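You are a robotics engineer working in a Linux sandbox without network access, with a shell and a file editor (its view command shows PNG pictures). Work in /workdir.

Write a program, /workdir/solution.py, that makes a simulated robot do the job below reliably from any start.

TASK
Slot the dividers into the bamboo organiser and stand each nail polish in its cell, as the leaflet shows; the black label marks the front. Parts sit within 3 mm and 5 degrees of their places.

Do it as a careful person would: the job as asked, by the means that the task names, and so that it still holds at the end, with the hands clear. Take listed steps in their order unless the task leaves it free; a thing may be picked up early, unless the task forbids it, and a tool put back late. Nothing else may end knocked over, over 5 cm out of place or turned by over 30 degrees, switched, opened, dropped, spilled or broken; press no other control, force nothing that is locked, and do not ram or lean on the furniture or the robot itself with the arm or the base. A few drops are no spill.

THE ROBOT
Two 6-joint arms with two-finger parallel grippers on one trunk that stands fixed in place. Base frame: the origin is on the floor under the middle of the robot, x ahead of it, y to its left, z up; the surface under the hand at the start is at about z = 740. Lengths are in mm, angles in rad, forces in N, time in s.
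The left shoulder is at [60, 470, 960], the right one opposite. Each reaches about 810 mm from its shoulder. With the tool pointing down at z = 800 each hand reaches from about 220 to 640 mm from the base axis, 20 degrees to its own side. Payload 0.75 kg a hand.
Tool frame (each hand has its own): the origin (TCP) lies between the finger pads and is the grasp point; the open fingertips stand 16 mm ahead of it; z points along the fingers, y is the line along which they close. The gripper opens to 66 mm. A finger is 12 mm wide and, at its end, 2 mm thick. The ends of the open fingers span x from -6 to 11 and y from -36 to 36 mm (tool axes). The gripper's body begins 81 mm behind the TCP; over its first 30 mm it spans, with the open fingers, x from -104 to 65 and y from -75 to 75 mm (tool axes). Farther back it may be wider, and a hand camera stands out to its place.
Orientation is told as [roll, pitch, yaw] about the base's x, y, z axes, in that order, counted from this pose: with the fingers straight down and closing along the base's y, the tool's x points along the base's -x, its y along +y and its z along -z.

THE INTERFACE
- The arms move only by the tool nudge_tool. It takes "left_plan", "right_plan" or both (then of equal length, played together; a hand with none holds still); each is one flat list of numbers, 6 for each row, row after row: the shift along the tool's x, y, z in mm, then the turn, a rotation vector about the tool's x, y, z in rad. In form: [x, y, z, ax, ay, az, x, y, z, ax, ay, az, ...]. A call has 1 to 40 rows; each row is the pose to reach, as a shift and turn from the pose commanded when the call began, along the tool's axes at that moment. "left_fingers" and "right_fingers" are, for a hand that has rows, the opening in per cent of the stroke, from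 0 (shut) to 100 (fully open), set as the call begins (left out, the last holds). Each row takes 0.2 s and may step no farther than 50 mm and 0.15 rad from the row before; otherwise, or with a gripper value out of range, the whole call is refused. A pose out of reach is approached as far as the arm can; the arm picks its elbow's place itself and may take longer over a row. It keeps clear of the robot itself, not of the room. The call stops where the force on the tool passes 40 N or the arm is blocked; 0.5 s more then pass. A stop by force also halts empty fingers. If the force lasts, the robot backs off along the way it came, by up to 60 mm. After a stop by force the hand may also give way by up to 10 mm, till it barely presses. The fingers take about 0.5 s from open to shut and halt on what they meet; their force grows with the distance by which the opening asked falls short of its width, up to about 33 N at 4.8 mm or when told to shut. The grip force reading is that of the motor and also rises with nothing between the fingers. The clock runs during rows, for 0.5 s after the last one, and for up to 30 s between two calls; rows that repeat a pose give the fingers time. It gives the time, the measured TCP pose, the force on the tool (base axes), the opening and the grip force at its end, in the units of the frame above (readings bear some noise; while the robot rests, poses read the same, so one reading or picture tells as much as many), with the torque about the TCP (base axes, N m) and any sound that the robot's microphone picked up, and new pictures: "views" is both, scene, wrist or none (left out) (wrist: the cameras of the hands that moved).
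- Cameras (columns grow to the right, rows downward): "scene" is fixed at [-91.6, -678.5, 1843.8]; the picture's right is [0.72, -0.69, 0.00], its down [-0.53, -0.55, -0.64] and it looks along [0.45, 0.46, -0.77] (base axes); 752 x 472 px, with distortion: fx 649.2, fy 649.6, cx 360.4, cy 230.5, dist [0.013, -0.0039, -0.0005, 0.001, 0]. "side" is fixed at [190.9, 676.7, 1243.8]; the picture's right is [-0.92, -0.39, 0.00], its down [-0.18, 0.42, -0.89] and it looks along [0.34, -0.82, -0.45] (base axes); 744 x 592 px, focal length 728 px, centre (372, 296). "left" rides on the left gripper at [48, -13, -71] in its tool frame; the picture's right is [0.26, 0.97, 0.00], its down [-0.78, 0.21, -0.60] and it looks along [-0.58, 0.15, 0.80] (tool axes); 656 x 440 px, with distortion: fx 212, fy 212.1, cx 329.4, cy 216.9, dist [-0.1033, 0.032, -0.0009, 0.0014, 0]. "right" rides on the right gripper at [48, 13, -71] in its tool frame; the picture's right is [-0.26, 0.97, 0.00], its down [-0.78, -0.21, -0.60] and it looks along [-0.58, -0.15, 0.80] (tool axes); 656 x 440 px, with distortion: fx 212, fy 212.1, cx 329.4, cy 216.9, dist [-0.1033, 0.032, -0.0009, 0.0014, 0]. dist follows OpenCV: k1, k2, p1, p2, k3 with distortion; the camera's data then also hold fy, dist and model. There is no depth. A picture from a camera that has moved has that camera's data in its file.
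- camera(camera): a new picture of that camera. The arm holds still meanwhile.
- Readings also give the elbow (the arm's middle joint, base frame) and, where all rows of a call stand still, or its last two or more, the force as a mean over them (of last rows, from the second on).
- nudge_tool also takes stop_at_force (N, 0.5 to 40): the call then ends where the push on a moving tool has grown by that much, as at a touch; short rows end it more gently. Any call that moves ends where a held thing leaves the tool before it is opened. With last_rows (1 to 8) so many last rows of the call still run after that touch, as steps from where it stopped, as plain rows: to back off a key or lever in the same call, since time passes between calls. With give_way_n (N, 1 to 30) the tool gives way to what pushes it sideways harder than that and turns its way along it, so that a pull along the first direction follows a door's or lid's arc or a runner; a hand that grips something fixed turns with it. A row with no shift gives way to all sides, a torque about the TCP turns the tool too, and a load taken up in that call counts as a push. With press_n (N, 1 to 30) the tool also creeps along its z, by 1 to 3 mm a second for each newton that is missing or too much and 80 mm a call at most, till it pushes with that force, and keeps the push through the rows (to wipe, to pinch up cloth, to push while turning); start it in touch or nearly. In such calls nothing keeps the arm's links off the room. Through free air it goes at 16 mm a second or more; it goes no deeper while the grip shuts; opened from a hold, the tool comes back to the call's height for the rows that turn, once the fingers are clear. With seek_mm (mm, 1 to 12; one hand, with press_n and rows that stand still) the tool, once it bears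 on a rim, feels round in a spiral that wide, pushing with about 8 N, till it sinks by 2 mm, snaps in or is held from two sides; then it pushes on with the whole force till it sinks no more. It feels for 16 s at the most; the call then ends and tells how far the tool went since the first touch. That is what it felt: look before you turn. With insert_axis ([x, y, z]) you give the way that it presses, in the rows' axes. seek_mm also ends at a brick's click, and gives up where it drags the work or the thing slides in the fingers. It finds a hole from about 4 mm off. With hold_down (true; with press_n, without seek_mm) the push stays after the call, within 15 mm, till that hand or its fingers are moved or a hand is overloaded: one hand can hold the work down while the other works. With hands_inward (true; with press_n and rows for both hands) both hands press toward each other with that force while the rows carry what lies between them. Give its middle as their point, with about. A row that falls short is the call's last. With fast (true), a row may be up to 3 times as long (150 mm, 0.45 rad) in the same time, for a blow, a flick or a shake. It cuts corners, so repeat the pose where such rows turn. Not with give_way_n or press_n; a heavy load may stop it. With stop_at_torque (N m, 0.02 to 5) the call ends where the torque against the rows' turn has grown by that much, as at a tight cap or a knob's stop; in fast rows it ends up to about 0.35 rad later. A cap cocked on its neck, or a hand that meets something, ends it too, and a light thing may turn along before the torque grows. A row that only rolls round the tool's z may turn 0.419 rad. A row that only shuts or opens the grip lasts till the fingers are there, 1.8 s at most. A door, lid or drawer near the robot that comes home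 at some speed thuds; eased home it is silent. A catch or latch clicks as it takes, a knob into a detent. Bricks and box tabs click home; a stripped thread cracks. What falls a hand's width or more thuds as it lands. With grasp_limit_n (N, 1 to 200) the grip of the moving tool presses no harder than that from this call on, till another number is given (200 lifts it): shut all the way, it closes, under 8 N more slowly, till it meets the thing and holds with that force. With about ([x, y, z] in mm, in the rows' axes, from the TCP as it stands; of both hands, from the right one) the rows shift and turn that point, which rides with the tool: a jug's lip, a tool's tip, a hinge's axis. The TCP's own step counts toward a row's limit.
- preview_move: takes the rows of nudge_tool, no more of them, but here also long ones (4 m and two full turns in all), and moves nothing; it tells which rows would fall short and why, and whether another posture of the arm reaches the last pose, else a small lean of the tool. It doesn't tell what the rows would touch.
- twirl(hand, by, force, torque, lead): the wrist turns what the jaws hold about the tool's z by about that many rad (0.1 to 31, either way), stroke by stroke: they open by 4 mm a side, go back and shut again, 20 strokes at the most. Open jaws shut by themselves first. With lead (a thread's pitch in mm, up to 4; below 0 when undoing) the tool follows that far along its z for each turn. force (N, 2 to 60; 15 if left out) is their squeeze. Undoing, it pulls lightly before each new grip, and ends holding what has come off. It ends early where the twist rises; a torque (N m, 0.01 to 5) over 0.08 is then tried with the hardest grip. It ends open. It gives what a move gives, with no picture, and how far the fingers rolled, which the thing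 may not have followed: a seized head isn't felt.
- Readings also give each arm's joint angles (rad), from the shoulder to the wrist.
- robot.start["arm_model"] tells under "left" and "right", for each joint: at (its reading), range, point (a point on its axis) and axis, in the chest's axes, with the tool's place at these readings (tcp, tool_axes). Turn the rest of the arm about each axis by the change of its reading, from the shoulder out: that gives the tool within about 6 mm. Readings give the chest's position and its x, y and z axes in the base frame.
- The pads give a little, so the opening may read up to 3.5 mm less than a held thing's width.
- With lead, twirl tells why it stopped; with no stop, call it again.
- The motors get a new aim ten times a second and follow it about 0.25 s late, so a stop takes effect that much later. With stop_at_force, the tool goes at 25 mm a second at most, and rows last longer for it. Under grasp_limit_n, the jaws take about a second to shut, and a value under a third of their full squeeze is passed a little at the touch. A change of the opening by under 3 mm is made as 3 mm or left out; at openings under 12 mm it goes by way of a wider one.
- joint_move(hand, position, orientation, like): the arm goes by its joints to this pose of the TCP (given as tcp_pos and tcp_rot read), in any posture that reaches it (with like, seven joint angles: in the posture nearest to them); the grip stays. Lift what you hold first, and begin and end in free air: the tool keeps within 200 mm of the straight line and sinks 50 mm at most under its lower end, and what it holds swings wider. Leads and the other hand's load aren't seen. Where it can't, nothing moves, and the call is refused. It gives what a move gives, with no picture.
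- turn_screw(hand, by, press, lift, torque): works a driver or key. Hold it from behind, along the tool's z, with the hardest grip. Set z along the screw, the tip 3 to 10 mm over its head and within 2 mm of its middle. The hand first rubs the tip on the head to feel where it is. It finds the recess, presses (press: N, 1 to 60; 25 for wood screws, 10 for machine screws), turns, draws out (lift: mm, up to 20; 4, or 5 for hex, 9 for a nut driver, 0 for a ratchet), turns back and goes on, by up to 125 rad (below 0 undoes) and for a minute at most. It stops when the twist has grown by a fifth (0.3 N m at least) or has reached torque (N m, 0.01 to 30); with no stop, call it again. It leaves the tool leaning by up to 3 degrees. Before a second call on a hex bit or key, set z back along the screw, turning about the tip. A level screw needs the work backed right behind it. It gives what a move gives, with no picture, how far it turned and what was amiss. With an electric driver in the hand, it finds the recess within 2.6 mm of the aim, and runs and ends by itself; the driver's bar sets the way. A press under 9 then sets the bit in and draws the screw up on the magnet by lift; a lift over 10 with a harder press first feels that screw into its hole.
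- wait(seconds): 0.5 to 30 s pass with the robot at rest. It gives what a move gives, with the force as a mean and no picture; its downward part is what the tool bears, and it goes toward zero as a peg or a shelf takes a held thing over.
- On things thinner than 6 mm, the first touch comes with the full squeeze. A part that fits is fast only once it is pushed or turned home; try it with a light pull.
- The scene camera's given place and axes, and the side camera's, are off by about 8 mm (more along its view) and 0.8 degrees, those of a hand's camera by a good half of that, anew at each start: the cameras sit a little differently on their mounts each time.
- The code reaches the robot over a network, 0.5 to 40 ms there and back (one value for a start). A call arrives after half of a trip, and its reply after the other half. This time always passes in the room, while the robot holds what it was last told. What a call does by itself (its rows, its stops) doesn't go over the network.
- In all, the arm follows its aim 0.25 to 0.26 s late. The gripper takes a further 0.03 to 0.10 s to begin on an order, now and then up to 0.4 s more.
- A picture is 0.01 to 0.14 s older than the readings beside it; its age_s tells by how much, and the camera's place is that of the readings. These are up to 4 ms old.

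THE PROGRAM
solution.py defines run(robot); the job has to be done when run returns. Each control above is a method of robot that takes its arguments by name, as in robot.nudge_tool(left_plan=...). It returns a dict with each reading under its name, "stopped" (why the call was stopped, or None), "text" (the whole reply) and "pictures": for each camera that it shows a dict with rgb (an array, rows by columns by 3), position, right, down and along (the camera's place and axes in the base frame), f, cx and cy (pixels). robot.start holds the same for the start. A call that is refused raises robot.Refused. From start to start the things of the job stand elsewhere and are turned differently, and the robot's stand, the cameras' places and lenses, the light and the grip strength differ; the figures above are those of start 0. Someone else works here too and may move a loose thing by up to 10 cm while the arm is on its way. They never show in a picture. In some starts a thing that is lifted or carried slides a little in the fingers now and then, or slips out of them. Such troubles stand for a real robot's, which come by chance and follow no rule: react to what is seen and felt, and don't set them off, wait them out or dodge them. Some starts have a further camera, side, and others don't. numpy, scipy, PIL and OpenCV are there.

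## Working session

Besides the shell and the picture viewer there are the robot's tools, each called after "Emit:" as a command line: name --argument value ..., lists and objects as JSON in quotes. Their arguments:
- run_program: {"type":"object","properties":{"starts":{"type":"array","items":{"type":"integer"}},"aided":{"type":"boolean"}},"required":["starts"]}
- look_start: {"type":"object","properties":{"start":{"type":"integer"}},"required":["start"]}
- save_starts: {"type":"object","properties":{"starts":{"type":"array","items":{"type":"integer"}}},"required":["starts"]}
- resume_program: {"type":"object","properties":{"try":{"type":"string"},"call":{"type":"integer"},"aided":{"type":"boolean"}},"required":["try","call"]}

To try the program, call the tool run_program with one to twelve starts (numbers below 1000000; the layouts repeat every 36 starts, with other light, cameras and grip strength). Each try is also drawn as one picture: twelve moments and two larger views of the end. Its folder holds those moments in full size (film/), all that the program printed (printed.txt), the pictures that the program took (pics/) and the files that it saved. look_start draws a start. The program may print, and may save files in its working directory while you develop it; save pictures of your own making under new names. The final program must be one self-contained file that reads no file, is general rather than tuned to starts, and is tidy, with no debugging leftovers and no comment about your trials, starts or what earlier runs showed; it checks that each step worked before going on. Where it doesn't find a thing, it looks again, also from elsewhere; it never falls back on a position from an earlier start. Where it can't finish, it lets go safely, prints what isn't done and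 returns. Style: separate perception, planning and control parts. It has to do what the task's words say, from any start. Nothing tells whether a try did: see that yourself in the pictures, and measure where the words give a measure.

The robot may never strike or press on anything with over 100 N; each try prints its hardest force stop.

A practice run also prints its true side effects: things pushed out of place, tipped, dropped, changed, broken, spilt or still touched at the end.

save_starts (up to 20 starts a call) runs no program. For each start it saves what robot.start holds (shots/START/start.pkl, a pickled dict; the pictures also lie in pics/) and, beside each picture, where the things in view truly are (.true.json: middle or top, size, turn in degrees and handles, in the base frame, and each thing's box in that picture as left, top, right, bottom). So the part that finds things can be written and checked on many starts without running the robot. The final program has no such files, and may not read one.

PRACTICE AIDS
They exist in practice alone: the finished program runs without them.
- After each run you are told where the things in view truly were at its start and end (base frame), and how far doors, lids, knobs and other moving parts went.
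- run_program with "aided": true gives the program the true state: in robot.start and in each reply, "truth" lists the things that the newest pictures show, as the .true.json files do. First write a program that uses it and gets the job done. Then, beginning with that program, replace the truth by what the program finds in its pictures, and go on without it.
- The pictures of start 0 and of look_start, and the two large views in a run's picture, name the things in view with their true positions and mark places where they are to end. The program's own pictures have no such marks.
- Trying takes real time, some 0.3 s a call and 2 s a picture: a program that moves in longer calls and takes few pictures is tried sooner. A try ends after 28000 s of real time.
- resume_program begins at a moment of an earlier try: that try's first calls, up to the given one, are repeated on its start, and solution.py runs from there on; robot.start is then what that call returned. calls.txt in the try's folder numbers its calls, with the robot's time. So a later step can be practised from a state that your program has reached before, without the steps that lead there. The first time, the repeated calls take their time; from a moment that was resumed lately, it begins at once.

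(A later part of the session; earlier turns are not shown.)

```bash
cd /workdir; mkdir -p tmp; cat > tmp/montage.py <<'EOF'
import pickle, cv2, numpy as np, json, glob
for g in range(3):
    ims=[]
    for s in range(12*g,12*g+12):
        d=pickle.load(open(f'shots/{s}/start.pkl','rb'))
        im=d['pictures']['scene']['rgb'][:,:,::-1].copy()
        im=cv2.resize(im,(600,376))
        cv2.putText(im,str(s),(5,25),0,0.9,(0,0,255),2)
        ims.append(im)
    M=np.vstack([np.hstack(ims[i*3:i*3+3]) for i in range(4)])
    cv2.imwrite(f'tmp/m{g}.png',M)
for s in range(36):
    d=pickle.load(open(f'shots/{s}/start.pkl','rb'))
    th={}
    for f in glob.glob(f'shots/{s}/pics/*.true.json'):
        for t in json.load(open(f))['things']:
            th[(t['name'],tuple(t['centre']))]=t
    print('START',s,list(d['pictures'].keys()), d['pictures']['scene']['rgb'].shape, d['pictures']['scene']['position'], d['chest position'], d['left_tcp_pos'], d['right_tcp_pos'])
    by={}
    for (n,c),t in th.items(): by.setdefault(n,[]).append(t)
    for n,l in by.items():
        print('   ',n,len(l),l[0]['size'],[ (t['centre'][0],t['centre'][1],t['yaw']) for t in l], l[0]['foot_top_z'])
EOF
python3 tmp/montage.py
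```

```text
START 0 ['scene', 'right', 'left', 'side'] (472, 752, 3) [ -91.6 -678.5 1843.8] [0.1, -0.2, 959.9] [284.2, 58.8, 1079.2] [378.3, -178.1, 988.1]
    long divider 3 [257.0, 5.0, 40.0] [(565.0, 236.0, 0.0), (565.0, 170.0, 0.0), (565.0, 104.0, 0.0)] [745.0, 785.0]
    short divider 4 [206.0, 5.0, 40.0] [(565.0, 269.0, 0.0), (565.0, 203.0, 0.0), (565.0, 137.0, 0.0), (565.0, 71.0, 0.0)] [745.0, 785.0]
    nail polish bottle 7 [36.0, 36.0, 78.0] [(592.0, -437.0, -90.0), (528.0, -363.0, -90.0), (464.0, -437.0, -90.0), (656.0, -363.0, -90.0), (464.0, -363.0, -90.0), (528.0, -437.0, -90.0), (592.0, -363.0, -90.0)] [745.0, 823.0]
    bamboo organiser 1 [274.0, 223.0, 46.0] [(540.0, -140.0, -90.0)] [740.0, 786.0]
    white tray 1 [150.0, 270.0, 11.0] [(560.0, -400.0, -90.0)] [740.0, 751.0]
START 1 ['scene', 'right', 'left', 'side'] (472, 752, 3) [ -82.7  641.6 1739. ] [-0.0, -0.0, 959.9] [333.1, 709.0, 1008.5] [320.2, -725.7, 1067.4]
    long divider 3 [257.0, 5.0, 40.0] [(606.0, 297.0, -3.0), (603.0, 231.0, -3.0), (600.0, 165.0, -3.0)] [745.0, 785.0]
    short divider 4 [206.0, 5.0, 40.0] [(608.0, 330.0, -3.0), (605.0, 264.0, -3.0), (601.0, 198.0, -3.0), (598.0, 133.0, -3.0)] [745.0, 785.0]
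    nail polish bottle 7 [36.0, 36.0, 78.0] [(642.0, -387.0, -90.0), (578.0, -313.0, -90.0), (514.0, -387.0, -90.0), (706.0, -313.0, -90.0), (514.0, -313.0, -90.0), (578.0, -387.0, -90.0), (642.0, -313.0, -90.0)] [745.0, 823.0]
START 2 ['scene', 'right', 'left', 'side'] (472, 752, 3) [ -47.3 -919.2 1895.4] [0.1, -0.0, 960.0] [362.4, 209.4, 1039.9] [369.9, -658.0, 993.1]
    long divider 3 [257.0, 5.0, 40.0] [(605.0, 421.0, -2.0), (603.0, 355.0, -2.0), (601.0, 289.0, -2.0)] [745.0, 785.0]
    short divider 4 [206.0, 5.0, 40.0] [(606.0, 454.0, -2.0), (604.0, 388.0, -2.0), (602.0, 322.0, -2.0), (600.0, 256.0, -2.0)] [745.0, 785.0]
    nail polish bottle 7 [36.0, 36.0, 78.0] [(642.0, -237.0, -90.0), (578.0, -163.0, -90.0), (514.0, -237.0, -90.0), (706.0, -163.0, -90.0), (514.0, -163.0, -90.0), (578.0, -237.0, -90.0), (642.0, -163.0, -90.0)] [745.0, 823.0]
    bamboo organiser 1 [274.0, 223.0, 46.0] [(590.0, 60.0, -90.0)] [740.0, 786.0]
    divider tray 1 [240.0, 280.0, 18.0] [(603.0, 355.0, -92.0)] [740.0, 758.0]
START 3 ['scene', 'right', 'left', 'side'] (472, 752, 3) [  78.2  742.1 1779. ] [-0.0, 0.0, 959.9] [314.6, 730.0, 1033.0] [338.8, -705.5, 1071.3]
    long divider 3 [257.0, 5.0, 40.0] [(562.0, 332.0, -1.0), (561.0, 266.0, -1.0), (560.0, 200.0, -1.0)] [745.0, 785.0]
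    short divider 4 [206.0, 5.0, 40.0] [(562.0, 365.0, -1.0), (561.0, 299.0, -1.0), (560.0, 233.0, -1.0), (559.0, 167.0, -1.0)] [745.0, 785.0]
    nail polish bottle 7 [36.0, 36.0, 78.0] [(592.0, -337.0, -90.0), (528.0, -263.0, -90.0), (464.0, -337.0, -90.0), (656.0, -263.0, -90.0), (464.0, -263.0, -90.0), (528.0, -337.0, -90.0), (592.0, -263.0, -90.0)] [745.0, 823.0]
START 4 ['scene', 'right', 'left', 'side'] (472, 752, 3) [ 325.  -635.9 1509.5] [-0.1, 0.0, 960.1] [310.9, 169.3, 1075.6] [337.1, -107.3, 986.3]
    long divider 3 [257.0, 5.0, 40.0] [(568.0, 340.0, -5.0), (562.0, 274.0, -5.0), (557.0, 209.0, -5.0)] [745.0, 785.0]
    short divider 4 [206.0, 5.0, 40.0] [(571.0, 373.0, -5.0), (565.0, 307.0, -5.0), (560.0, 242.0, -5.0), (554.0, 176.0, -5.0)] [745.0, 785.0]
    nail polish bottle 7 [36.0, 36.0, 78.0] [(592.0, -337.0, -90.0), (528.0, -263.0, -90.0), (464.0, -337.0, -90.0), (656.0, -263.0, -90.0), (464.0, -263.0, -90.0), (528.0, -337.0, -90.0), (592.0, -263.0, -90.0)] [745.0, 823.0]
    bamboo organiser 1 [274.0, 223.0, 46.0] [(540.0, -40.0, -90.0)] [740.0, 786.0]
    white tray 1 [150.0, 270.0, 11.0] [(560.0, -300.0, -90.0)] [740.0, 751.0]
START 5 ['scene', 'right', 'left', 'side'] (472, 752, 3) [ 185.3 -422.2 1761.9] [-0.1, -0.1, 960.0] [334.9, 706.3, 995.7] [326.5, -135.8, 1016.7]
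    long divider 3 [257.0, 5.0, 40.0] [(557.0, 290.0, -5.0), (551.0, 224.0, -5.0), (546.0, 158.0, -5.0)] [745.0, 785.0]
    short divider 4 [206.0, 5.0, 40.0] [(559.0, 323.0, -5.0), (554.0, 257.0, -5.0), (549.0, 191.0, -5.0), (544.0, 125.0, -5.0)] [745.0, 785.0]
    nail polish bottle 7 [36.0, 36.0, 78.0] [(592.0, -387.0, -90.0), (528.0, -313.0, -90.0), (464.0, -387.0, -90.0), (656.0, -313.0, -90.0), (464.0, -313.0, -90.0), (528.0, -387.0, -90.0), (592.0, -313.0, -90.0)] [745.0, 823.0]
    bamboo organiser 1 [274.0, 223.0, 46.0] [(540.0, -90.0, -90.0)] [740.0, 786.0]
    mirror leaflet 1 [420.0, 193.0, 265.0] [(699.0, 860.0, -90.0)] [740.0, 1005.0]
START 6 ['scene', 'right', 'left', 'side'] (472, 752, 3) [ 316.9 -722.  1388.8] [-0.0, -0.1, 960.1] [325.9, 137.9, 1003.2] [385.5, -162.1, 987.2]
    long divider 3 [257.0, 5.0, 40.0] [(565.0, 332.0, -2.0), (563.0, 266.0, -2.0), (561.0, 200.0, -2.0)] [745.0, 785.0]
    short divider 4 [206.0, 5.0, 40.0] [(566.0, 365.0, -2.0), (564.0, 299.0, -2.0), (562.0, 233.0, -2.0), (560.0, 167.0, -2.0)] [745.0, 785.0]
    nail polish bottle 7 [36.0, 36.0, 78.0] [(592.0, -337.0, -90.0), (528.0, -263.0, -90.0), (464.0, -337.0, -90.0), (656.0, -263.0, -90.0), (464.0, -263.0, -90.0), (528.0, -337.0, -90.0), (592.0, -263.0, -90.0)] [745.0, 823.0]
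    bamboo organiser 1 [274.0, 223.0, 46.0] [(540.0, -40.0, -90.0)] [740.0, 786.0]
    white tray 1 [150.0, 270.0, 11.0] [(560.0, -300.0, -90.0)] [740.0, 751.0]
START 7 ['scene', 'right', 'left', 'side'] (472, 752, 3) [ 188.5 -702.6 1353.4] [0.0, 0.0, 960.0] [429.0, 254.2, 1000.9] [323.2, -145.2, 1054.2]
    long divider 3 [257.0, 5.0, 40.0] [(561.0, 330.0, -1.0), (560.0, 264.0, -1.0), (559.0, 198.0, -1.0)] [745.0, 785.0]
    short divider 4 [206.0, 5.0, 40.0] [(562.0, 363.0, -1.0), (561.0, 297.0, -1.0), (560.0, 231.0, -1.0), (559.0, 165.0, -1.0)] [745.0, 785.0]
    nail polish bottle 7 [36.0, 36.0, 78.0] [(592.0, -337.0, -90.0), (528.0, -263.0, -90.0), (464.0, -337.0, -90.0), (656.0, -263.0, -90.0), (464.0, -263.0, -90.0), (528.0, -337.0, -90.0), (592.0, -263.0, -90.0)] [745.0, 823.0]
    divider tray 1 [240.0, 280.0, 18.0] [(560.0, 264.0, -91.0)] [740.0, 758.0]
    bamboo organiser 1 [274.0, 223.0, 46.0] [(540.0, -40.0, -90.0)] [740.0, 786.0]
START 8 ['scene', 'right', 'left', 'side'] (472, 752, 3) [ 266.8  696.8 1452.3] [-0.1, -0.1, 960.1] [313.3, 165.5, 1083.4] [339.2, -705.0, 1068.3]
    long divider 3 [257.0, 5.0, 40.0] [(559.0, 334.0, -1.0), (559.0, 268.0, -1.0), (558.0, 202.0, -1.0)] [745.0, 785.0]
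    short divider 4 [206.0, 5.0, 40.0] [(560.0, 367.0, -1.0), (559.0, 301.0, -1.0), (558.0, 235.0, -1.0), (558.0, 169.0, -1.0)] [745.0, 785.0]
    nail polish bottle 7 [36.0, 36.0, 78.0] [(592.0, -337.0, -90.0), (528.0, -263.0, -90.0), (464.0, -337.0, -90.0), (656.0, -263.0, -90.0), (464.0, -263.0, -90.0), (528.0, -337.0, -90.0), (592.0, -263.0, -90.0)] [745.0, 823.0]
    divider tray 1 [240.0, 280.0, 18.0] [(559.0, 268.0, -91.0)] [740.0, 758.0]
    bamboo organiser 1 [274.0, 223.0, 46.0] [(540.0, -40.0, -90.0)] [740.0, 786.0]
START 9 ['scene', 'right', 'left', 'side'] (472, 752, 3) [ 269.1 -814.6 1383.8] [0.0, -0.0, 960.1] [270.7, 104.9, 1075.2] [366.7, -202.0, 1020.5]
    long divider 3 [257.0, 5.0, 40.0] [(553.0, 249.0, -1.0), (552.0, 183.0, -1.0), (550.0, 117.0, -1.0)] [745.0, 785.0]
    short divider 4 [206.0, 5.0, 40.0] [(554.0, 282.0, -1.0), (552.0, 216.0, -1.0), (551.0, 150.0, -1.0), (549.0, 84.0, -1.0)] [745.0, 785.0]
    nail polish bottle 7 [36.0, 36.0, 78.0] [(592.0, -437.0, -90.0), (528.0, -363.0, -90.0), (464.0, -437.0, -90.0), (656.0, -363.0, -90.0), (464.0, -363.0, -90.0), (528.0, -437.0, -90.0), (592.0, -363.0, -90.0)] [745.0, 823.0]
    bamboo organiser 1 [274.0, 223.0, 46.0] [(540.0, -140.0, -90.0)] [740.0, 786.0]
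    white tray 1 [150.0, 270.0, 11.0] [(560.0, -400.0, -90.0)] [740.0, 751.0]
START 10 ['scene', 'right', 'left', 'side'] (472, 752, 3) [  98.9 -381.5 1630. ] [-0.0, 0.1, 960.0] [309.8, 172.3, 1072.8] [388.7, -154.0, 960.5]
    long divider 3 [257.0, 5.0, 40.0] [(565.0, 344.0, -8.0), (556.0, 279.0, -8.0), (547.0, 213.0, -8.0)] [745.0, 785.0]
    short divider 4 [206.0, 5.0, 40.0] [(570.0, 377.0, -8.0), (561.0, 311.0, -8.0), (552.0, 246.0, -8.0), (543.0, 180.0, -8.0)] [745.0, 785.0]
    nail polish bottle 7 [36.0, 36.0, 78.0] [(592.0, -337.0, -90.0), (528.0, -263.0, -90.0), (464.0, -337.0, -90.0), (656.0, -263.0, -90.0), (464.0, -263.0, -90.0), (528.0, -337.0, -90.0), (592.0, -263.0, -90.0)] [745.0, 823.0]
    bamboo organiser 1 [274.0, 223.0, 46.0] [(540.0, -40.0, -90.0)] [740.0, 786.0]
    white tray 1 [150.0, 270.0, 11.0] [(560.0, -300.0, -90.0)] [740.0, 751.0]
START 11 ['scene', 'right', 'left', 'side'] (472, 752, 3) [ 326.9 -446.5 1634.9] [0.0, 0.1, 960.1] [438.9, 297.6, 993.5] [340.9, -94.3, 982.4]
    long divider 3 [257.0, 5.0, 40.0] [(555.0, 390.0, -2.0), (553.0, 324.0, -2.0), (551.0, 258.0, -2.0)] [745.0, 785.0]
    short divider 4 [206.0, 5.0, 40.0] [(557.0, 423.0, -2.0), (554.0, 357.0, -2.0), (552.0, 291.0, -2.0), (550.0, 225.0, -2.0)] [745.0, 785.0]
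    nail polish bottle 7 [36.0, 36.0, 78.0] [(592.0, -287.0, -90.0), (528.0, -213.0, -90.0), (464.0, -287.0, -90.0), (656.0, -213.0, -90.0), (464.0, -213.0, -90.0), (528.0, -287.0, -90.0), (592.0, -213.0, -90.0)] [745.0, 823.0]
    divider tray 1 [240.0, 280.0, 18.0] [(553.0, 324.0, -92.0)] [740.0, 758.0]
    bamboo organiser 1 [274.0, 223.0, 46.0] [(540.0, 10.0, -90.0)] [740.0, 786.0]
START 12 ['scene', 'right', 'left', 'side'] (472, 752, 3) [ 141.7  694.8 1895.6] [-0.0, -0.0, 960.2] [370.6, 194.2, 1035.9] [326.3, -137.2, 1040.4]
    long divider 3 [257.0, 5.0, 40.0] [(547.0, 325.0, 4.0), (552.0, 260.0, 4.0), (557.0, 194.0, 4.0)] [745.0, 785.0]
    short divider 4 [206.0, 5.0, 40.0] [(544.0, 358.0, 4.0), (549.0, 293.0, 4.0), (555.0, 227.0, 4.0), (560.0, 161.0, 4.0)] [745.0, 785.0]
    nail polish bottle 7 [36.0, 36.0, 78.0] [(592.0, -337.0, -90.0), (528.0, -263.0, -90.0), (464.0, -337.0, -90.0), (656.0, -263.0, -90.0), (464.0, -263.0, -90.0), (528.0, -337.0, -90.0), (592.0, -263.0, -90.0)] [745.0, 823.0]
    divider tray 1 [240.0, 280.0, 18.0] [(552.0, 260.0, -86.0)] [740.0, 758.0]
    bamboo organiser 1 [274.0, 223.0, 46.0] [(540.0, -40.0, -90.0)] [740.0, 786.0]
START 13 ['scene', 'right', 'left', 'side'] (472, 752, 3) [ 337.9 -428.4 1743.1] [-0.0, 0.1, 959.9] [317.0, 725.2, 989.1] [317.8, -156.7, 1077.0]
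    long divider 3 [257.0, 5.0, 40.0] [(603.0, 319.0, 1.0), (603.0, 253.0, 1.0), (604.0, 187.0, 1.0)] [745.0, 785.0]
    short divider 4 [206.0, 5.0, 40.0] [(602.0, 352.0, 1.0), (603.0, 286.0, 1.0), (604.0, 220.0, 1.0), (604.0, 154.0, 1.0)] [745.0, 785.0]
    nail polish bottle 7 [36.0, 36.0, 78.0] [(642.0, -337.0, -90.0), (578.0, -263.0, -90.0), (514.0, -337.0, -90.0), (706.0, -263.0, -90.0), (514.0, -263.0, -90.0), (578.0, -337.0, -90.0), (642.0, -263.0, -90.0)] [745.0, 823.0]
    bamboo organiser 1 [274.0, 223.0, 46.0] [(590.0, -40.0, -90.0)] [740.0, 786.0]
START 14 ['scene', 'right', 'left', 'side'] (472, 752, 3) [ 328.4 -638.3 1508.9] [0.1, 0.0, 960.0] [317.8, 156.6, 1071.4] [338.1, -104.1, 993.4]
    long divider 3 [257.0, 5.0, 40.0] [(565.0, 321.0, 0.0), (565.0, 255.0, 0.0), (565.0, 189.0, 0.0)] [745.0, 785.0]
    short divider 4 [206.0, 5.0, 40.0] [(565.0, 354.0, 0.0), (565.0, 288.0, 0.0), (565.0, 222.0, 0.0), (565.0, 156.0, 0.0)] [745.0, 785.0]
    nail polish bottle 7 [36.0, 36.0, 78.0] [(592.0, -337.0, -90.0), (528.0, -263.0, -90.0), (464.0, -337.0, -90.0), (656.0, -263.0, -90.0), (464.0, -263.0, -90.0), (528.0, -337.0, -90.0), (592.0, -263.0, -90.0)] [745.0, 823.0]
    bamboo organiser 1 [274.0, 223.0, 46.0] [(540.0, -40.0, -90.0)] [740.0, 786.0]
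    white tray 1 [150.0, 270.0, 11.0] [(560.0, -300.0, -90.0)] [740.0, 751.0]
START 15 ['scene', 'right', 'left', 'side'] (472, 752, 3) [-120.9  997.4 1970.8] [-0.1, 0.1, 959.9] [295.0, 748.9, 1077.9] [353.8, -683.4, 1025.2]
    long divider 3 [257.0, 5.0, 40.0] [(612.0, 375.0, 0.0), (611.0, 309.0, 0.0), (611.0, 243.0, 0.0)] [745.0, 785.0]
    short divider 4 [206.0, 5.0, 40.0] [(612.0, 408.0, 0.0), (611.0, 342.0, 0.0), (611.0, 276.0, 0.0), (611.0, 210.0, 0.0)] [745.0, 785.0]
    nail polish bottle 7 [36.0, 36.0, 78.0] [(642.0, -287.0, -90.0), (578.0, -213.0, -90.0), (514.0, -287.0, -90.0), (706.0, -213.0, -90.0), (514.0, -213.0, -90.0), (578.0, -287.0, -90.0), (642.0, -213.0, -90.0)] [745.0, 823.0]
START 16 ['scene', 'right', 'left', 'side'] (472, 752, 3) [ -37.4  740.8 1605. ] [0.1, 0.0, 959.9] [316.5, 728.3, 1054.8] [333.3, -118.7, 1020.8]
    long divider 3 [257.0, 5.0, 40.0] [(605.0, 328.0, 2.0), (608.0, 262.0, 2.0), (611.0, 196.0, 2.0)] [745.0, 785.0]
    short divider 4 [206.0, 5.0, 40.0] [(604.0, 361.0, 2.0), (607.0, 295.0, 2.0), (609.0, 229.0, 2.0), (612.0, 163.0, 2.0)] [745.0, 785.0]
    nail polish bottle 7 [36.0, 36.0, 78.0] [(642.0, -337.0, -90.0), (578.0, -263.0, -90.0), (514.0, -337.0, -90.0), (706.0, -263.0, -90.0), (514.0, -263.0, -90.0), (578.0, -337.0, -90.0), (642.0, -263.0, -90.0)] [745.0, 823.0]
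    bamboo organiser 1 [274.0, 223.0, 46.0] [(590.0, -40.0, -90.0)] [740.0, 786.0]
    white tray 1 [150.0, 270.0, 11.0] [(610.0, -300.0, -90.0)] [740.0, 751.0]
START 17 ['scene', 'right', 'left', 'side'] (472, 752, 3) [ 223.  -726.4 1438.6] [-0.1, -0.0, 960.0] [417.4, 766.1, 977.8] [323.6, -144.1, 1054.4]
    long divider 3 [257.0, 5.0, 40.0] [(555.0, 271.0, -1.0), (554.0, 205.0, -1.0), (553.0, 139.0, -1.0)] [745.0, 785.0]
    short divider 4 [206.0, 5.0, 40.0] [(556.0, 304.0, -1.0), (555.0, 238.0, -1.0), (554.0, 172.0, -1.0), (553.0, 106.0, -1.0)] [745.0, 785.0]
    nail polish bottle 7 [36.0, 36.0, 78.0] [(592.0, -387.0, -90.0), (528.0, -313.0, -90.0), (464.0, -387.0, -90.0), (656.0, -313.0, -90.0), (464.0, -313.0, -90.0), (528.0, -387.0, -90.0), (592.0, -313.0, -90.0)] [745.0, 823.0]
    mirror leaflet 1 [420.0, 193.0, 265.0] [(699.0, 860.0, -90.0)] [740.0, 1005.0]
    bamboo organiser 1 [274.0, 223.0, 46.0] [(540.0, -90.0, -90.0)] [740.0, 786.0]
START 18 ['scene', 'right', 'left', 'side'] (472, 752, 3) [ -761.7 -1496.7  2263.8] [-0.0, 0.0, 960.0] [375.4, 184.2, 985.8] [358.0, -678.0, 1024.0]
    long divider 3 [257.0, 5.0, 40.0] [(564.0, 381.0, -4.0), (559.0, 315.0, -4.0), (554.0, 249.0, -4.0)] [745.0, 785.0]
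    short divider 4 [206.0, 5.0, 40.0] [(566.0, 414.0, -4.0), (562.0, 348.0, -4.0), (557.0, 282.0, -4.0), (552.0, 216.0, -4.0)] [745.0, 785.0]
    nail polish bottle 7 [36.0, 36.0, 78.0] [(592.0, -287.0, -90.0), (528.0, -213.0, -90.0), (464.0, -287.0, -90.0), (656.0, -213.0, -90.0), (464.0, -213.0, -90.0), (528.0, -287.0, -90.0), (592.0, -213.0, -90.0)] [745.0, 823.0]
    divider tray 1 [240.0, 280.0, 18.0] [(559.0, 315.0, -94.0)] [740.0, 758.0]
    bamboo organiser 1 [274.0, 223.0, 46.0] [(540.0, 10.0, -90.0)] [740.0, 786.0]
START 19 ['scene', 'right', 'left', 'side'] (472, 752, 3) [ 315.3  686.5 1465. ] [-0.1, -0.0, 960.0] [330.0, 128.5, 1001.1] [336.6, -110.3, 1046.1]
    long divider 3 [257.0, 5.0, 40.0] [(558.0, 338.0, -2.0), (557.0, 272.0, -2.0), (555.0, 206.0, -2.0)] [745.0, 785.0]
    short divider 4 [206.0, 5.0, 40.0] [(559.0, 371.0, -2.0), (558.0, 305.0, -2.0), (556.0, 239.0, -2.0), (554.0, 173.0, -2.0)] [745.0, 785.0]
    nail polish bottle 7 [36.0, 36.0, 78.0] [(592.0, -337.0, -90.0), (528.0, -263.0, -90.0), (464.0, -337.0, -90.0), (656.0, -263.0, -90.0), (464.0, -263.0, -90.0), (528.0, -337.0, -90.0), (592.0, -263.0, -90.0)] [745.0, 823.0]
    bamboo organiser 1 [274.0, 223.0, 46.0] [(540.0, -40.0, -90.0)] [740.0, 786.0]
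    divider tray 1 [240.0, 280.0, 18.0] [(557.0, 272.0, -92.0)] [740.0, 758.0]
START 20 ['scene', 'right', 'left', 'side'] (472, 752, 3) [ 240.5 -411.8 1637.9] [0.0, -0.0, 960.1] [372.4, 189.9, 989.2] [340.1, -97.3, 1007.4]
    long divider 3 [257.0, 5.0, 40.0] [(552.0, 371.0, -1.0), (551.0, 305.0, -1.0), (551.0, 239.0, -1.0)] [745.0, 785.0]
    short divider 4 [206.0, 5.0, 40.0] [(553.0, 404.0, -1.0), (552.0, 338.0, -1.0), (551.0, 272.0, -1.0), (550.0, 206.0, -1.0)] [745.0, 785.0]
    nail polish bottle 7 [36.0, 36.0, 78.0] [(592.0, -287.0, -90.0), (528.0, -213.0, -90.0), (464.0, -287.0, -90.0), (656.0, -213.0, -90.0), (464.0, -213.0, -90.0), (528.0, -287.0, -90.0), (592.0, -213.0, -90.0)] [745.0, 823.0]
    divider tray 1 [240.0, 280.0, 18.0] [(551.0, 305.0, -91.0)] [740.0, 758.0]
    bamboo organiser 1 [274.0, 223.0, 46.0] [(540.0, 10.0, -90.0)] [740.0, 786.0]
START 21 ['scene', 'right', 'left', 'side'] (472, 752, 3) [-391.6 -843.4 2011.9] [-0.1, -0.1, 960.0] [364.3, 205.9, 1045.8] [389.9, -151.2, 960.9]
    long divider 3 [257.0, 5.0, 40.0] [(560.0, 325.0, 1.0), (561.0, 259.0, 1.0), (563.0, 193.0, 1.0)] [745.0, 785.0]
    short divider 4 [206.0, 5.0, 40.0] [(560.0, 358.0, 1.0), (561.0, 292.0, 1.0), (562.0, 226.0, 1.0), (563.0, 160.0, 1.0)] [745.0, 785.0]
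    nail polish bottle 7 [36.0, 36.0, 78.0] [(592.0, -337.0, -90.0), (528.0, -263.0, -90.0), (464.0, -337.0, -90.0), (656.0, -263.0, -90.0), (464.0, -263.0, -90.0), (528.0, -337.0, -90.0), (592.0, -263.0, -90.0)] [745.0, 823.0]
    bamboo organiser 1 [274.0, 223.0, 46.0] [(540.0, -40.0, -90.0)] [740.0, 786.0]
    white tray 1 [150.0, 270.0, 11.0] [(560.0, -300.0, -90.0)] [740.0, 751.0]
START 22 ['scene', 'right', 'left', 'side'] (472, 752, 3) [ 330.2 -576.3 1564.3] [0.0, 0.1, 959.9] [373.5, 188.4, 1019.8] [331.1, -125.3, 1012.1]
    long divider 3 [257.0, 5.0, 40.0] [(548.0, 333.0, 8.0), (557.0, 267.0, 8.0), (565.0, 202.0, 8.0)] [745.0, 785.0]
    short divider 4 [206.0, 5.0, 40.0] [(543.0, 366.0, 8.0), (552.0, 300.0, 8.0), (561.0, 235.0, 8.0), (570.0, 169.0, 8.0)] [745.0, 785.0]
    nail polish bottle 7 [36.0, 36.0, 78.0] [(592.0, -337.0, -90.0), (528.0, -263.0, -90.0), (464.0, -337.0, -90.0), (656.0, -263.0, -90.0), (464.0, -263.0, -90.0), (528.0, -337.0, -90.0), (592.0, -263.0, -90.0)] [745.0, 823.0]
    divider tray 1 [240.0, 280.0, 18.0] [(557.0, 267.0, -82.0)] [740.0, 758.0]
    bamboo organiser 1 [274.0, 223.0, 46.0] [(540.0, -40.0, -90.0)] [740.0, 786.0]
START 23 ['scene', 'right', 'left', 'side'] (472, 752, 3) [  79.9  539.1 1906.5] [-0.0, -0.0, 960.0] [312.0, 727.7, 947.5] [337.8, -704.3, 1019.3]
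    long divider 3 [257.0, 5.0, 40.0] [(601.0, 337.0, 3.0), (604.0, 271.0, 3.0), (607.0, 205.0, 3.0)] [745.0, 785.0]
    short divider 4 [206.0, 5.0, 40.0] [(599.0, 370.0, 3.0), (603.0, 304.0, 3.0), (606.0, 238.0, 3.0), (609.0, 173.0, 3.0)] [745.0, 785.0]
    nail polish bottle 7 [36.0, 36.0, 78.0] [(642.0, -337.0, -90.0), (578.0, -263.0, -90.0), (514.0, -337.0, -90.0), (706.0, -263.0, -90.0), (514.0, -263.0, -90.0), (578.0, -337.0, -90.0), (642.0, -263.0, -90.0)] [745.0, 823.0]
START 24 ['scene', 'right', 'left', 'side'] (472, 752, 3) [ 261.9 -406.1 1645.9] [0.1, -0.1, 959.9] [354.6, 222.1, 1062.9] [345.6, -76.3, 1014.5]
    long divider 3 [257.0, 5.0, 40.0] [(555.0, 395.0, -3.0), (551.0, 329.0, -3.0), (548.0, 263.0, -3.0)] [745.0, 785.0]
    short divider 4 [206.0, 5.0, 40.0] [(556.0, 428.0, -3.0), (553.0, 362.0, -3.0), (550.0, 296.0, -3.0), (547.0, 230.0, -3.0)] [745.0, 785.0]
    nail polish bottle 7 [36.0, 36.0, 78.0] [(592.0, -287.0, -90.0), (528.0, -213.0, -90.0), (464.0, -287.0, -90.0), (656.0, -213.0, -90.0), (464.0, -213.0, -90.0), (528.0, -287.0, -90.0), (592.0, -213.0, -90.0)] [745.0, 823.0]
    bamboo organiser 1 [274.0, 223.0, 46.0] [(540.0, 10.0, -90.0)] [740.0, 786.0]
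    divider tray 1 [240.0, 280.0, 18.0] [(551.0, 329.0, -93.0)] [740.0, 758.0]
START 25 ['scene', 'right', 'left', 'side'] (472, 752, 3) [ 273.5 -766.  1694.5] [-0.1, -0.1, 960.1] [358.3, 214.8, 1035.6] [354.1, -684.0, 1023.7]
    long divider 3 [257.0, 5.0, 40.0] [(595.0, 371.0, 4.0), (600.0, 305.0, 4.0), (605.0, 239.0, 4.0)] [745.0, 785.0]
    short divider 4 [206.0, 5.0, 40.0] [(593.0, 404.0, 4.0), (598.0, 338.0, 4.0), (602.0, 272.0, 4.0), (607.0, 207.0, 4.0)] [745.0, 785.0]
    nail polish bottle 7 [36.0, 36.0, 78.0] [(642.0, -287.0, -90.0), (578.0, -213.0, -90.0), (514.0, -287.0, -90.0), (706.0, -213.0, -90.0), (514.0, -213.0, -90.0), (578.0, -287.0, -90.0), (642.0, -213.0, -90.0)] [745.0, 823.0]
    divider tray 1 [240.0, 280.0, 18.0] [(600.0, 305.0, -86.0)] [740.0, 758.0]
    bamboo organiser 1 [274.0, 223.0, 46.0] [(590.0, 10.0, -90.0)] [740.0, 786.0]
START 26 ['scene', 'right', 'left', 'side'] (472, 752, 3) [  74.4  653.8 1735.7] [0.2, 0.1, 959.9] [357.8, 673.8, 949.6] [349.2, -230.6, 1085.2]
    long divider 3 [257.0, 5.0, 40.0] [(548.0, 223.0, 2.0), (550.0, 157.0, 2.0), (553.0, 91.0, 2.0)] [745.0, 785.0]
    short divider 4 [206.0, 5.0, 40.0] [(546.0, 256.0, 2.0), (549.0, 190.0, 2.0), (551.0, 124.0, 2.0), (554.0, 58.0, 2.0)] [745.0, 785.0]
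    nail polish bottle 7 [36.0, 36.0, 78.0] [(592.0, -437.0, -90.0), (528.0, -363.0, -90.0), (464.0, -437.0, -90.0), (656.0, -363.0, -90.0), (464.0, -363.0, -90.0), (528.0, -437.0, -90.0), (592.0, -363.0, -90.0)] [745.0, 823.0]
    mirror leaflet 1 [420.0, 193.0, 265.0] [(698.0, 810.0, -90.0)] [740.0, 1005.0]
    bamboo organiser 1 [274.0, 223.0, 46.0] [(540.0, -140.0, -90.0)] [740.0, 786.0]
START 27 ['scene', 'right', 'left', 'side'] (472, 752, 3) [ 320.5 -458.4 1623.8] [-0.1, -0.0, 960.0] [363.4, 207.9, 1039.6] [338.5, -104.0, 1030.3]
    long divider 3 [257.0, 5.0, 40.0] [(566.0, 373.0, 2.0), (568.0, 307.0, 2.0), (571.0, 241.0, 2.0)] [745.0, 785.0]
    short divider 4 [206.0, 5.0, 40.0] [(564.0, 406.0, 2.0), (567.0, 340.0, 2.0), (570.0, 274.0, 2.0), (572.0, 208.0, 2.0)] [745.0, 785.0]
    nail polish bottle 7 [36.0, 36.0, 78.0] [(592.0, -287.0, -90.0), (528.0, -213.0, -90.0), (464.0, -287.0, -90.0), (656.0, -213.0, -90.0), (464.0, -213.0, -90.0), (528.0, -287.0, -90.0), (592.0, -213.0, -90.0)] [745.0, 823.0]
    bamboo organiser 1 [274.0, 223.0, 46.0] [(540.0, 10.0, -90.0)] [740.0, 786.0]
    divider tray 1 [240.0, 280.0, 18.0] [(568.0, 307.0, -88.0)] [740.0, 758.0]
START 28 ['scene', 'right', 'left', 'side'] (472, 752, 3) [  66.3 -718.  1644.4] [0.2, -0.3, 959.8] [321.6, 149.2, 1056.6] [351.9, -683.6, 969.9]
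    long divider 3 [257.0, 5.0, 40.0] [(613.0, 370.0, -4.0), (609.0, 304.0, -4.0), (605.0, 238.0, -4.0)] [745.0, 785.0]
    short divider 4 [206.0, 5.0, 40.0] [(616.0, 402.0, -4.0), (611.0, 337.0, -4.0), (607.0, 271.0, -4.0), (603.0, 205.0, -4.0)] [745.0, 785.0]
    nail polish bottle 7 [36.0, 36.0, 78.0] [(642.0, -287.0, -90.0), (578.0, -213.0, -90.0), (514.0, -287.0, -90.0), (706.0, -213.0, -90.0), (514.0, -213.0, -90.0), (578.0, -287.0, -90.0), (642.0, -213.0, -90.0)] [745.0, 823.0]
    bamboo organiser 1 [274.0, 223.0, 46.0] [(590.0, 10.0, -90.0)] [740.0, 786.0]
START 29 ['scene', 'right', 'left', 'side'] (472, 752, 3) [  167.  -1009.8  1550. ] [-0.2, -0.1, 960.1] [319.1, 154.8, 1061.1] [337.2, -106.2, 1023.1]
    long divider 3 [257.0, 5.0, 40.0] [(565.0, 321.0, 0.0), (565.0, 255.0, 0.0), (565.0, 189.0, 0.0)] [745.0, 785.0]
    short divider 4 [206.0, 5.0, 40.0] [(565.0, 354.0, 0.0), (565.0, 288.0, 0.0), (565.0, 222.0, 0.0), (565.0, 156.0, 0.0)] [745.0, 785.0]
    nail polish bottle 7 [36.0, 36.0, 78.0] [(592.0, -337.0, -90.0), (528.0, -263.0, -90.0), (464.0, -337.0, -90.0), (656.0, -263.0, -90.0), (464.0, -263.0, -90.0), (528.0, -337.0, -90.0), (592.0, -263.0, -90.0)] [745.0, 823.0]
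    bamboo organiser 1 [274.0, 223.0, 46.0] [(540.0, -40.0, -90.0)] [740.0, 786.0]
    white tray 1 [150.0, 270.0, 11.0] [(560.0, -300.0, -90.0)] [740.0, 751.0]
START 30 ['scene', 'right', 'left', 'side'] (472, 752, 3) [ 284.  -408.1 1615.8] [-0.3, -0.1, 960.0] [358.2, 216.2, 1051.4] [279.4, -76.9, 1053.6]
    long divider 3 [257.0, 5.0, 40.0] [(567.0, 423.0, -5.0), (561.0, 358.0, -5.0), (556.0, 292.0, -5.0)] [745.0, 785.0]
    short divider 4 [206.0, 5.0, 40.0] [(570.0, 456.0, -5.0), (564.0, 390.0, -5.0), (559.0, 325.0, -5.0), (553.0, 259.0, -5.0)] [745.0, 785.0]
    nail polish bottle 7 [36.0, 36.0, 78.0] [(592.0, -237.0, -90.0), (528.0, -163.0, -90.0), (464.0, -237.0, -90.0), (656.0, -163.0, -90.0), (464.0, -163.0, -90.0), (528.0, -237.0, -90.0), (592.0, -163.0, -90.0)] [745.0, 823.0]
    bamboo organiser 1 [274.0, 223.0, 46.0] [(540.0, 60.0, -90.0)] [740.0, 786.0]
    divider tray 1 [240.0, 280.0, 18.0] [(561.0, 358.0, -95.0)] [740.0, 758.0]
START 31 ['scene', 'right', 'left', 'side'] (472, 752, 3) [ 279.6 -787.  1430.7] [0.2, -0.1, 960.0] [348.2, 67.8, 1024.8] [374.9, -185.6, 1010.0]
    long divider 3 [257.0, 5.0, 40.0] [(569.0, 244.0, -3.0), (565.0, 178.0, -3.0), (561.0, 113.0, -3.0)] [745.0, 785.0]
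    short divider 4 [206.0, 5.0, 40.0] [(570.0, 277.0, -3.0), (567.0, 211.0, -3.0), (563.0, 145.0, -3.0), (559.0, 80.0, -3.0)] [745.0, 785.0]
    nail polish bottle 7 [36.0, 36.0, 78.0] [(592.0, -437.0, -90.0), (528.0, -363.0, -90.0), (464.0, -437.0, -90.0), (656.0, -363.0, -90.0), (464.0, -363.0, -90.0), (528.0, -437.0, -90.0), (592.0, -363.0, -90.0)] [745.0, 823.0]
    bamboo organiser 1 [274.0, 223.0, 46.0] [(540.0, -140.0, -90.0)] [740.0, 786.0]
    divider tray 1 [240.0, 280.0, 18.0] [(565.0, 178.0, -93.0)] [740.0, 758.0]
START 32 ['scene', 'right', 'left', 'side'] (472, 752, 3) [  91.  -878.9 1692.8] [-0.1, -0.0, 959.9] [402.4, 217.6, 982.7] [277.9, -82.2, 1069.8]
    long divider 3 [257.0, 5.0, 40.0] [(559.0, 348.0, 1.0), (560.0, 283.0, 1.0), (562.0, 217.0, 1.0)] [745.0, 785.0]
    short divider 4 [206.0, 5.0, 40.0] [(558.0, 381.0, 1.0), (559.0, 316.0, 1.0), (561.0, 250.0, 1.0), (562.0, 184.0, 1.0)] [745.0, 785.0]
    nail polish bottle 7 [36.0, 36.0, 78.0] [(592.0, -337.0, -90.0), (528.0, -263.0, -90.0), (464.0, -337.0, -90.0), (656.0, -263.0, -90.0), (464.0, -263.0, -90.0), (528.0, -337.0, -90.0), (592.0, -263.0, -90.0)] [745.0, 823.0]
    divider tray 1 [240.0, 280.0, 18.0] [(560.0, 283.0, -89.0)] [740.0, 758.0]
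    bamboo organiser 1 [274.0, 223.0, 46.0] [(540.0, -40.0, -90.0)] [740.0, 786.0]
START 33 ['scene', 'right', 'left', 'side'] (472, 752, 3) [ 321.9 -427.6 1647.7] [-0.1, -0.1, 960.0] [367.7, 199.8, 1010.4] [399.8, -121.1, 959.8]
    long divider 3 [257.0, 5.0, 40.0] [(564.0, 386.0, 1.0), (564.0, 320.0, 1.0), (565.0, 254.0, 1.0)] [745.0, 785.0]
    short divider 4 [206.0, 5.0, 40.0] [(564.0, 419.0, 1.0), (564.0, 353.0, 1.0), (565.0, 287.0, 1.0), (565.0, 221.0, 1.0)] [745.0, 785.0]
    nail polish bottle 7 [36.0, 36.0, 78.0] [(592.0, -287.0, -90.0), (528.0, -213.0, -90.0), (464.0, -287.0, -90.0), (656.0, -213.0, -90.0), (464.0, -213.0, -90.0), (528.0, -287.0, -90.0), (592.0, -213.0, -90.0)] [745.0, 823.0]
    bamboo organiser 1 [274.0, 223.0, 46.0] [(540.0, 10.0, -90.0)] [740.0, 786.0]
    white tray 1 [150.0, 270.0, 11.0] [(560.0, -250.0, -90.0)] [740.0, 751.0]
START 34 ['scene', 'right', 'left', 'side'] (472, 752, 3) [ 344.2 -706.9 1428.8] [-0.0, -0.0, 959.8] [330.1, 129.4, 1055.5] [280.0, -75.4, 1058.0]
    long divider 3 [257.0, 5.0, 40.0] [(566.0, 346.0, 1.0), (566.0, 280.0, 1.0), (567.0, 214.0, 1.0)] [745.0, 785.0]
    short divider 4 [206.0, 5.0, 40.0] [(565.0, 379.0, 1.0), (566.0, 313.0, 1.0), (567.0, 247.0, 1.0), (567.0, 181.0, 1.0)] [745.0, 785.0]
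    nail polish bottle 7 [36.0, 36.0, 78.0] [(592.0, -337.0, -90.0), (528.0, -263.0, -90.0), (464.0, -337.0, -90.0), (656.0, -263.0, -90.0), (464.0, -263.0, -90.0), (528.0, -337.0, -90.0), (592.0, -263.0, -90.0)] [745.0, 823.0]
    bamboo organiser 1 [274.0, 223.0, 46.0] [(540.0, -40.0, -90.0)] [740.0, 786.0]
    divider tray 1 [240.0, 280.0, 18.0] [(566.0, 280.0, -89.0)] [740.0, 758.0]
START 35 ['scene', 'right', 'left', 'side'] (472, 752, 3) [ 241.9  616.4 1606.7] [-0.1, 0.1, 960.0] [469.4, 360.6, 993.1] [345.5, -76.9, 987.6]
    long divider 3 [257.0, 5.0, 40.0] [(549.0, 425.0, 2.0), (551.0, 359.0, 2.0), (552.0, 293.0, 2.0)] [745.0, 785.0]
    short divider 4 [206.0, 5.0, 40.0] [(548.0, 458.0, 2.0), (550.0, 392.0, 2.0), (551.0, 326.0, 2.0), (553.0, 260.0, 2.0)] [745.0, 785.0]
    nail polish bottle 7 [36.0, 36.0, 78.0] [(592.0, -237.0, -90.0), (528.0, -163.0, -90.0), (464.0, -237.0, -90.0), (656.0, -163.0, -90.0), (464.0, -163.0, -90.0), (528.0, -237.0, -90.0), (592.0, -163.0, -90.0)] [745.0, 823.0]
    divider tray 1 [240.0, 280.0, 18.0] [(551.0, 359.0, -88.0)] [740.0, 758.0]
    bamboo organiser 1 [274.0, 223.0, 46.0] [(540.0, 60.0, -90.0)] [740.0, 786.0]
```

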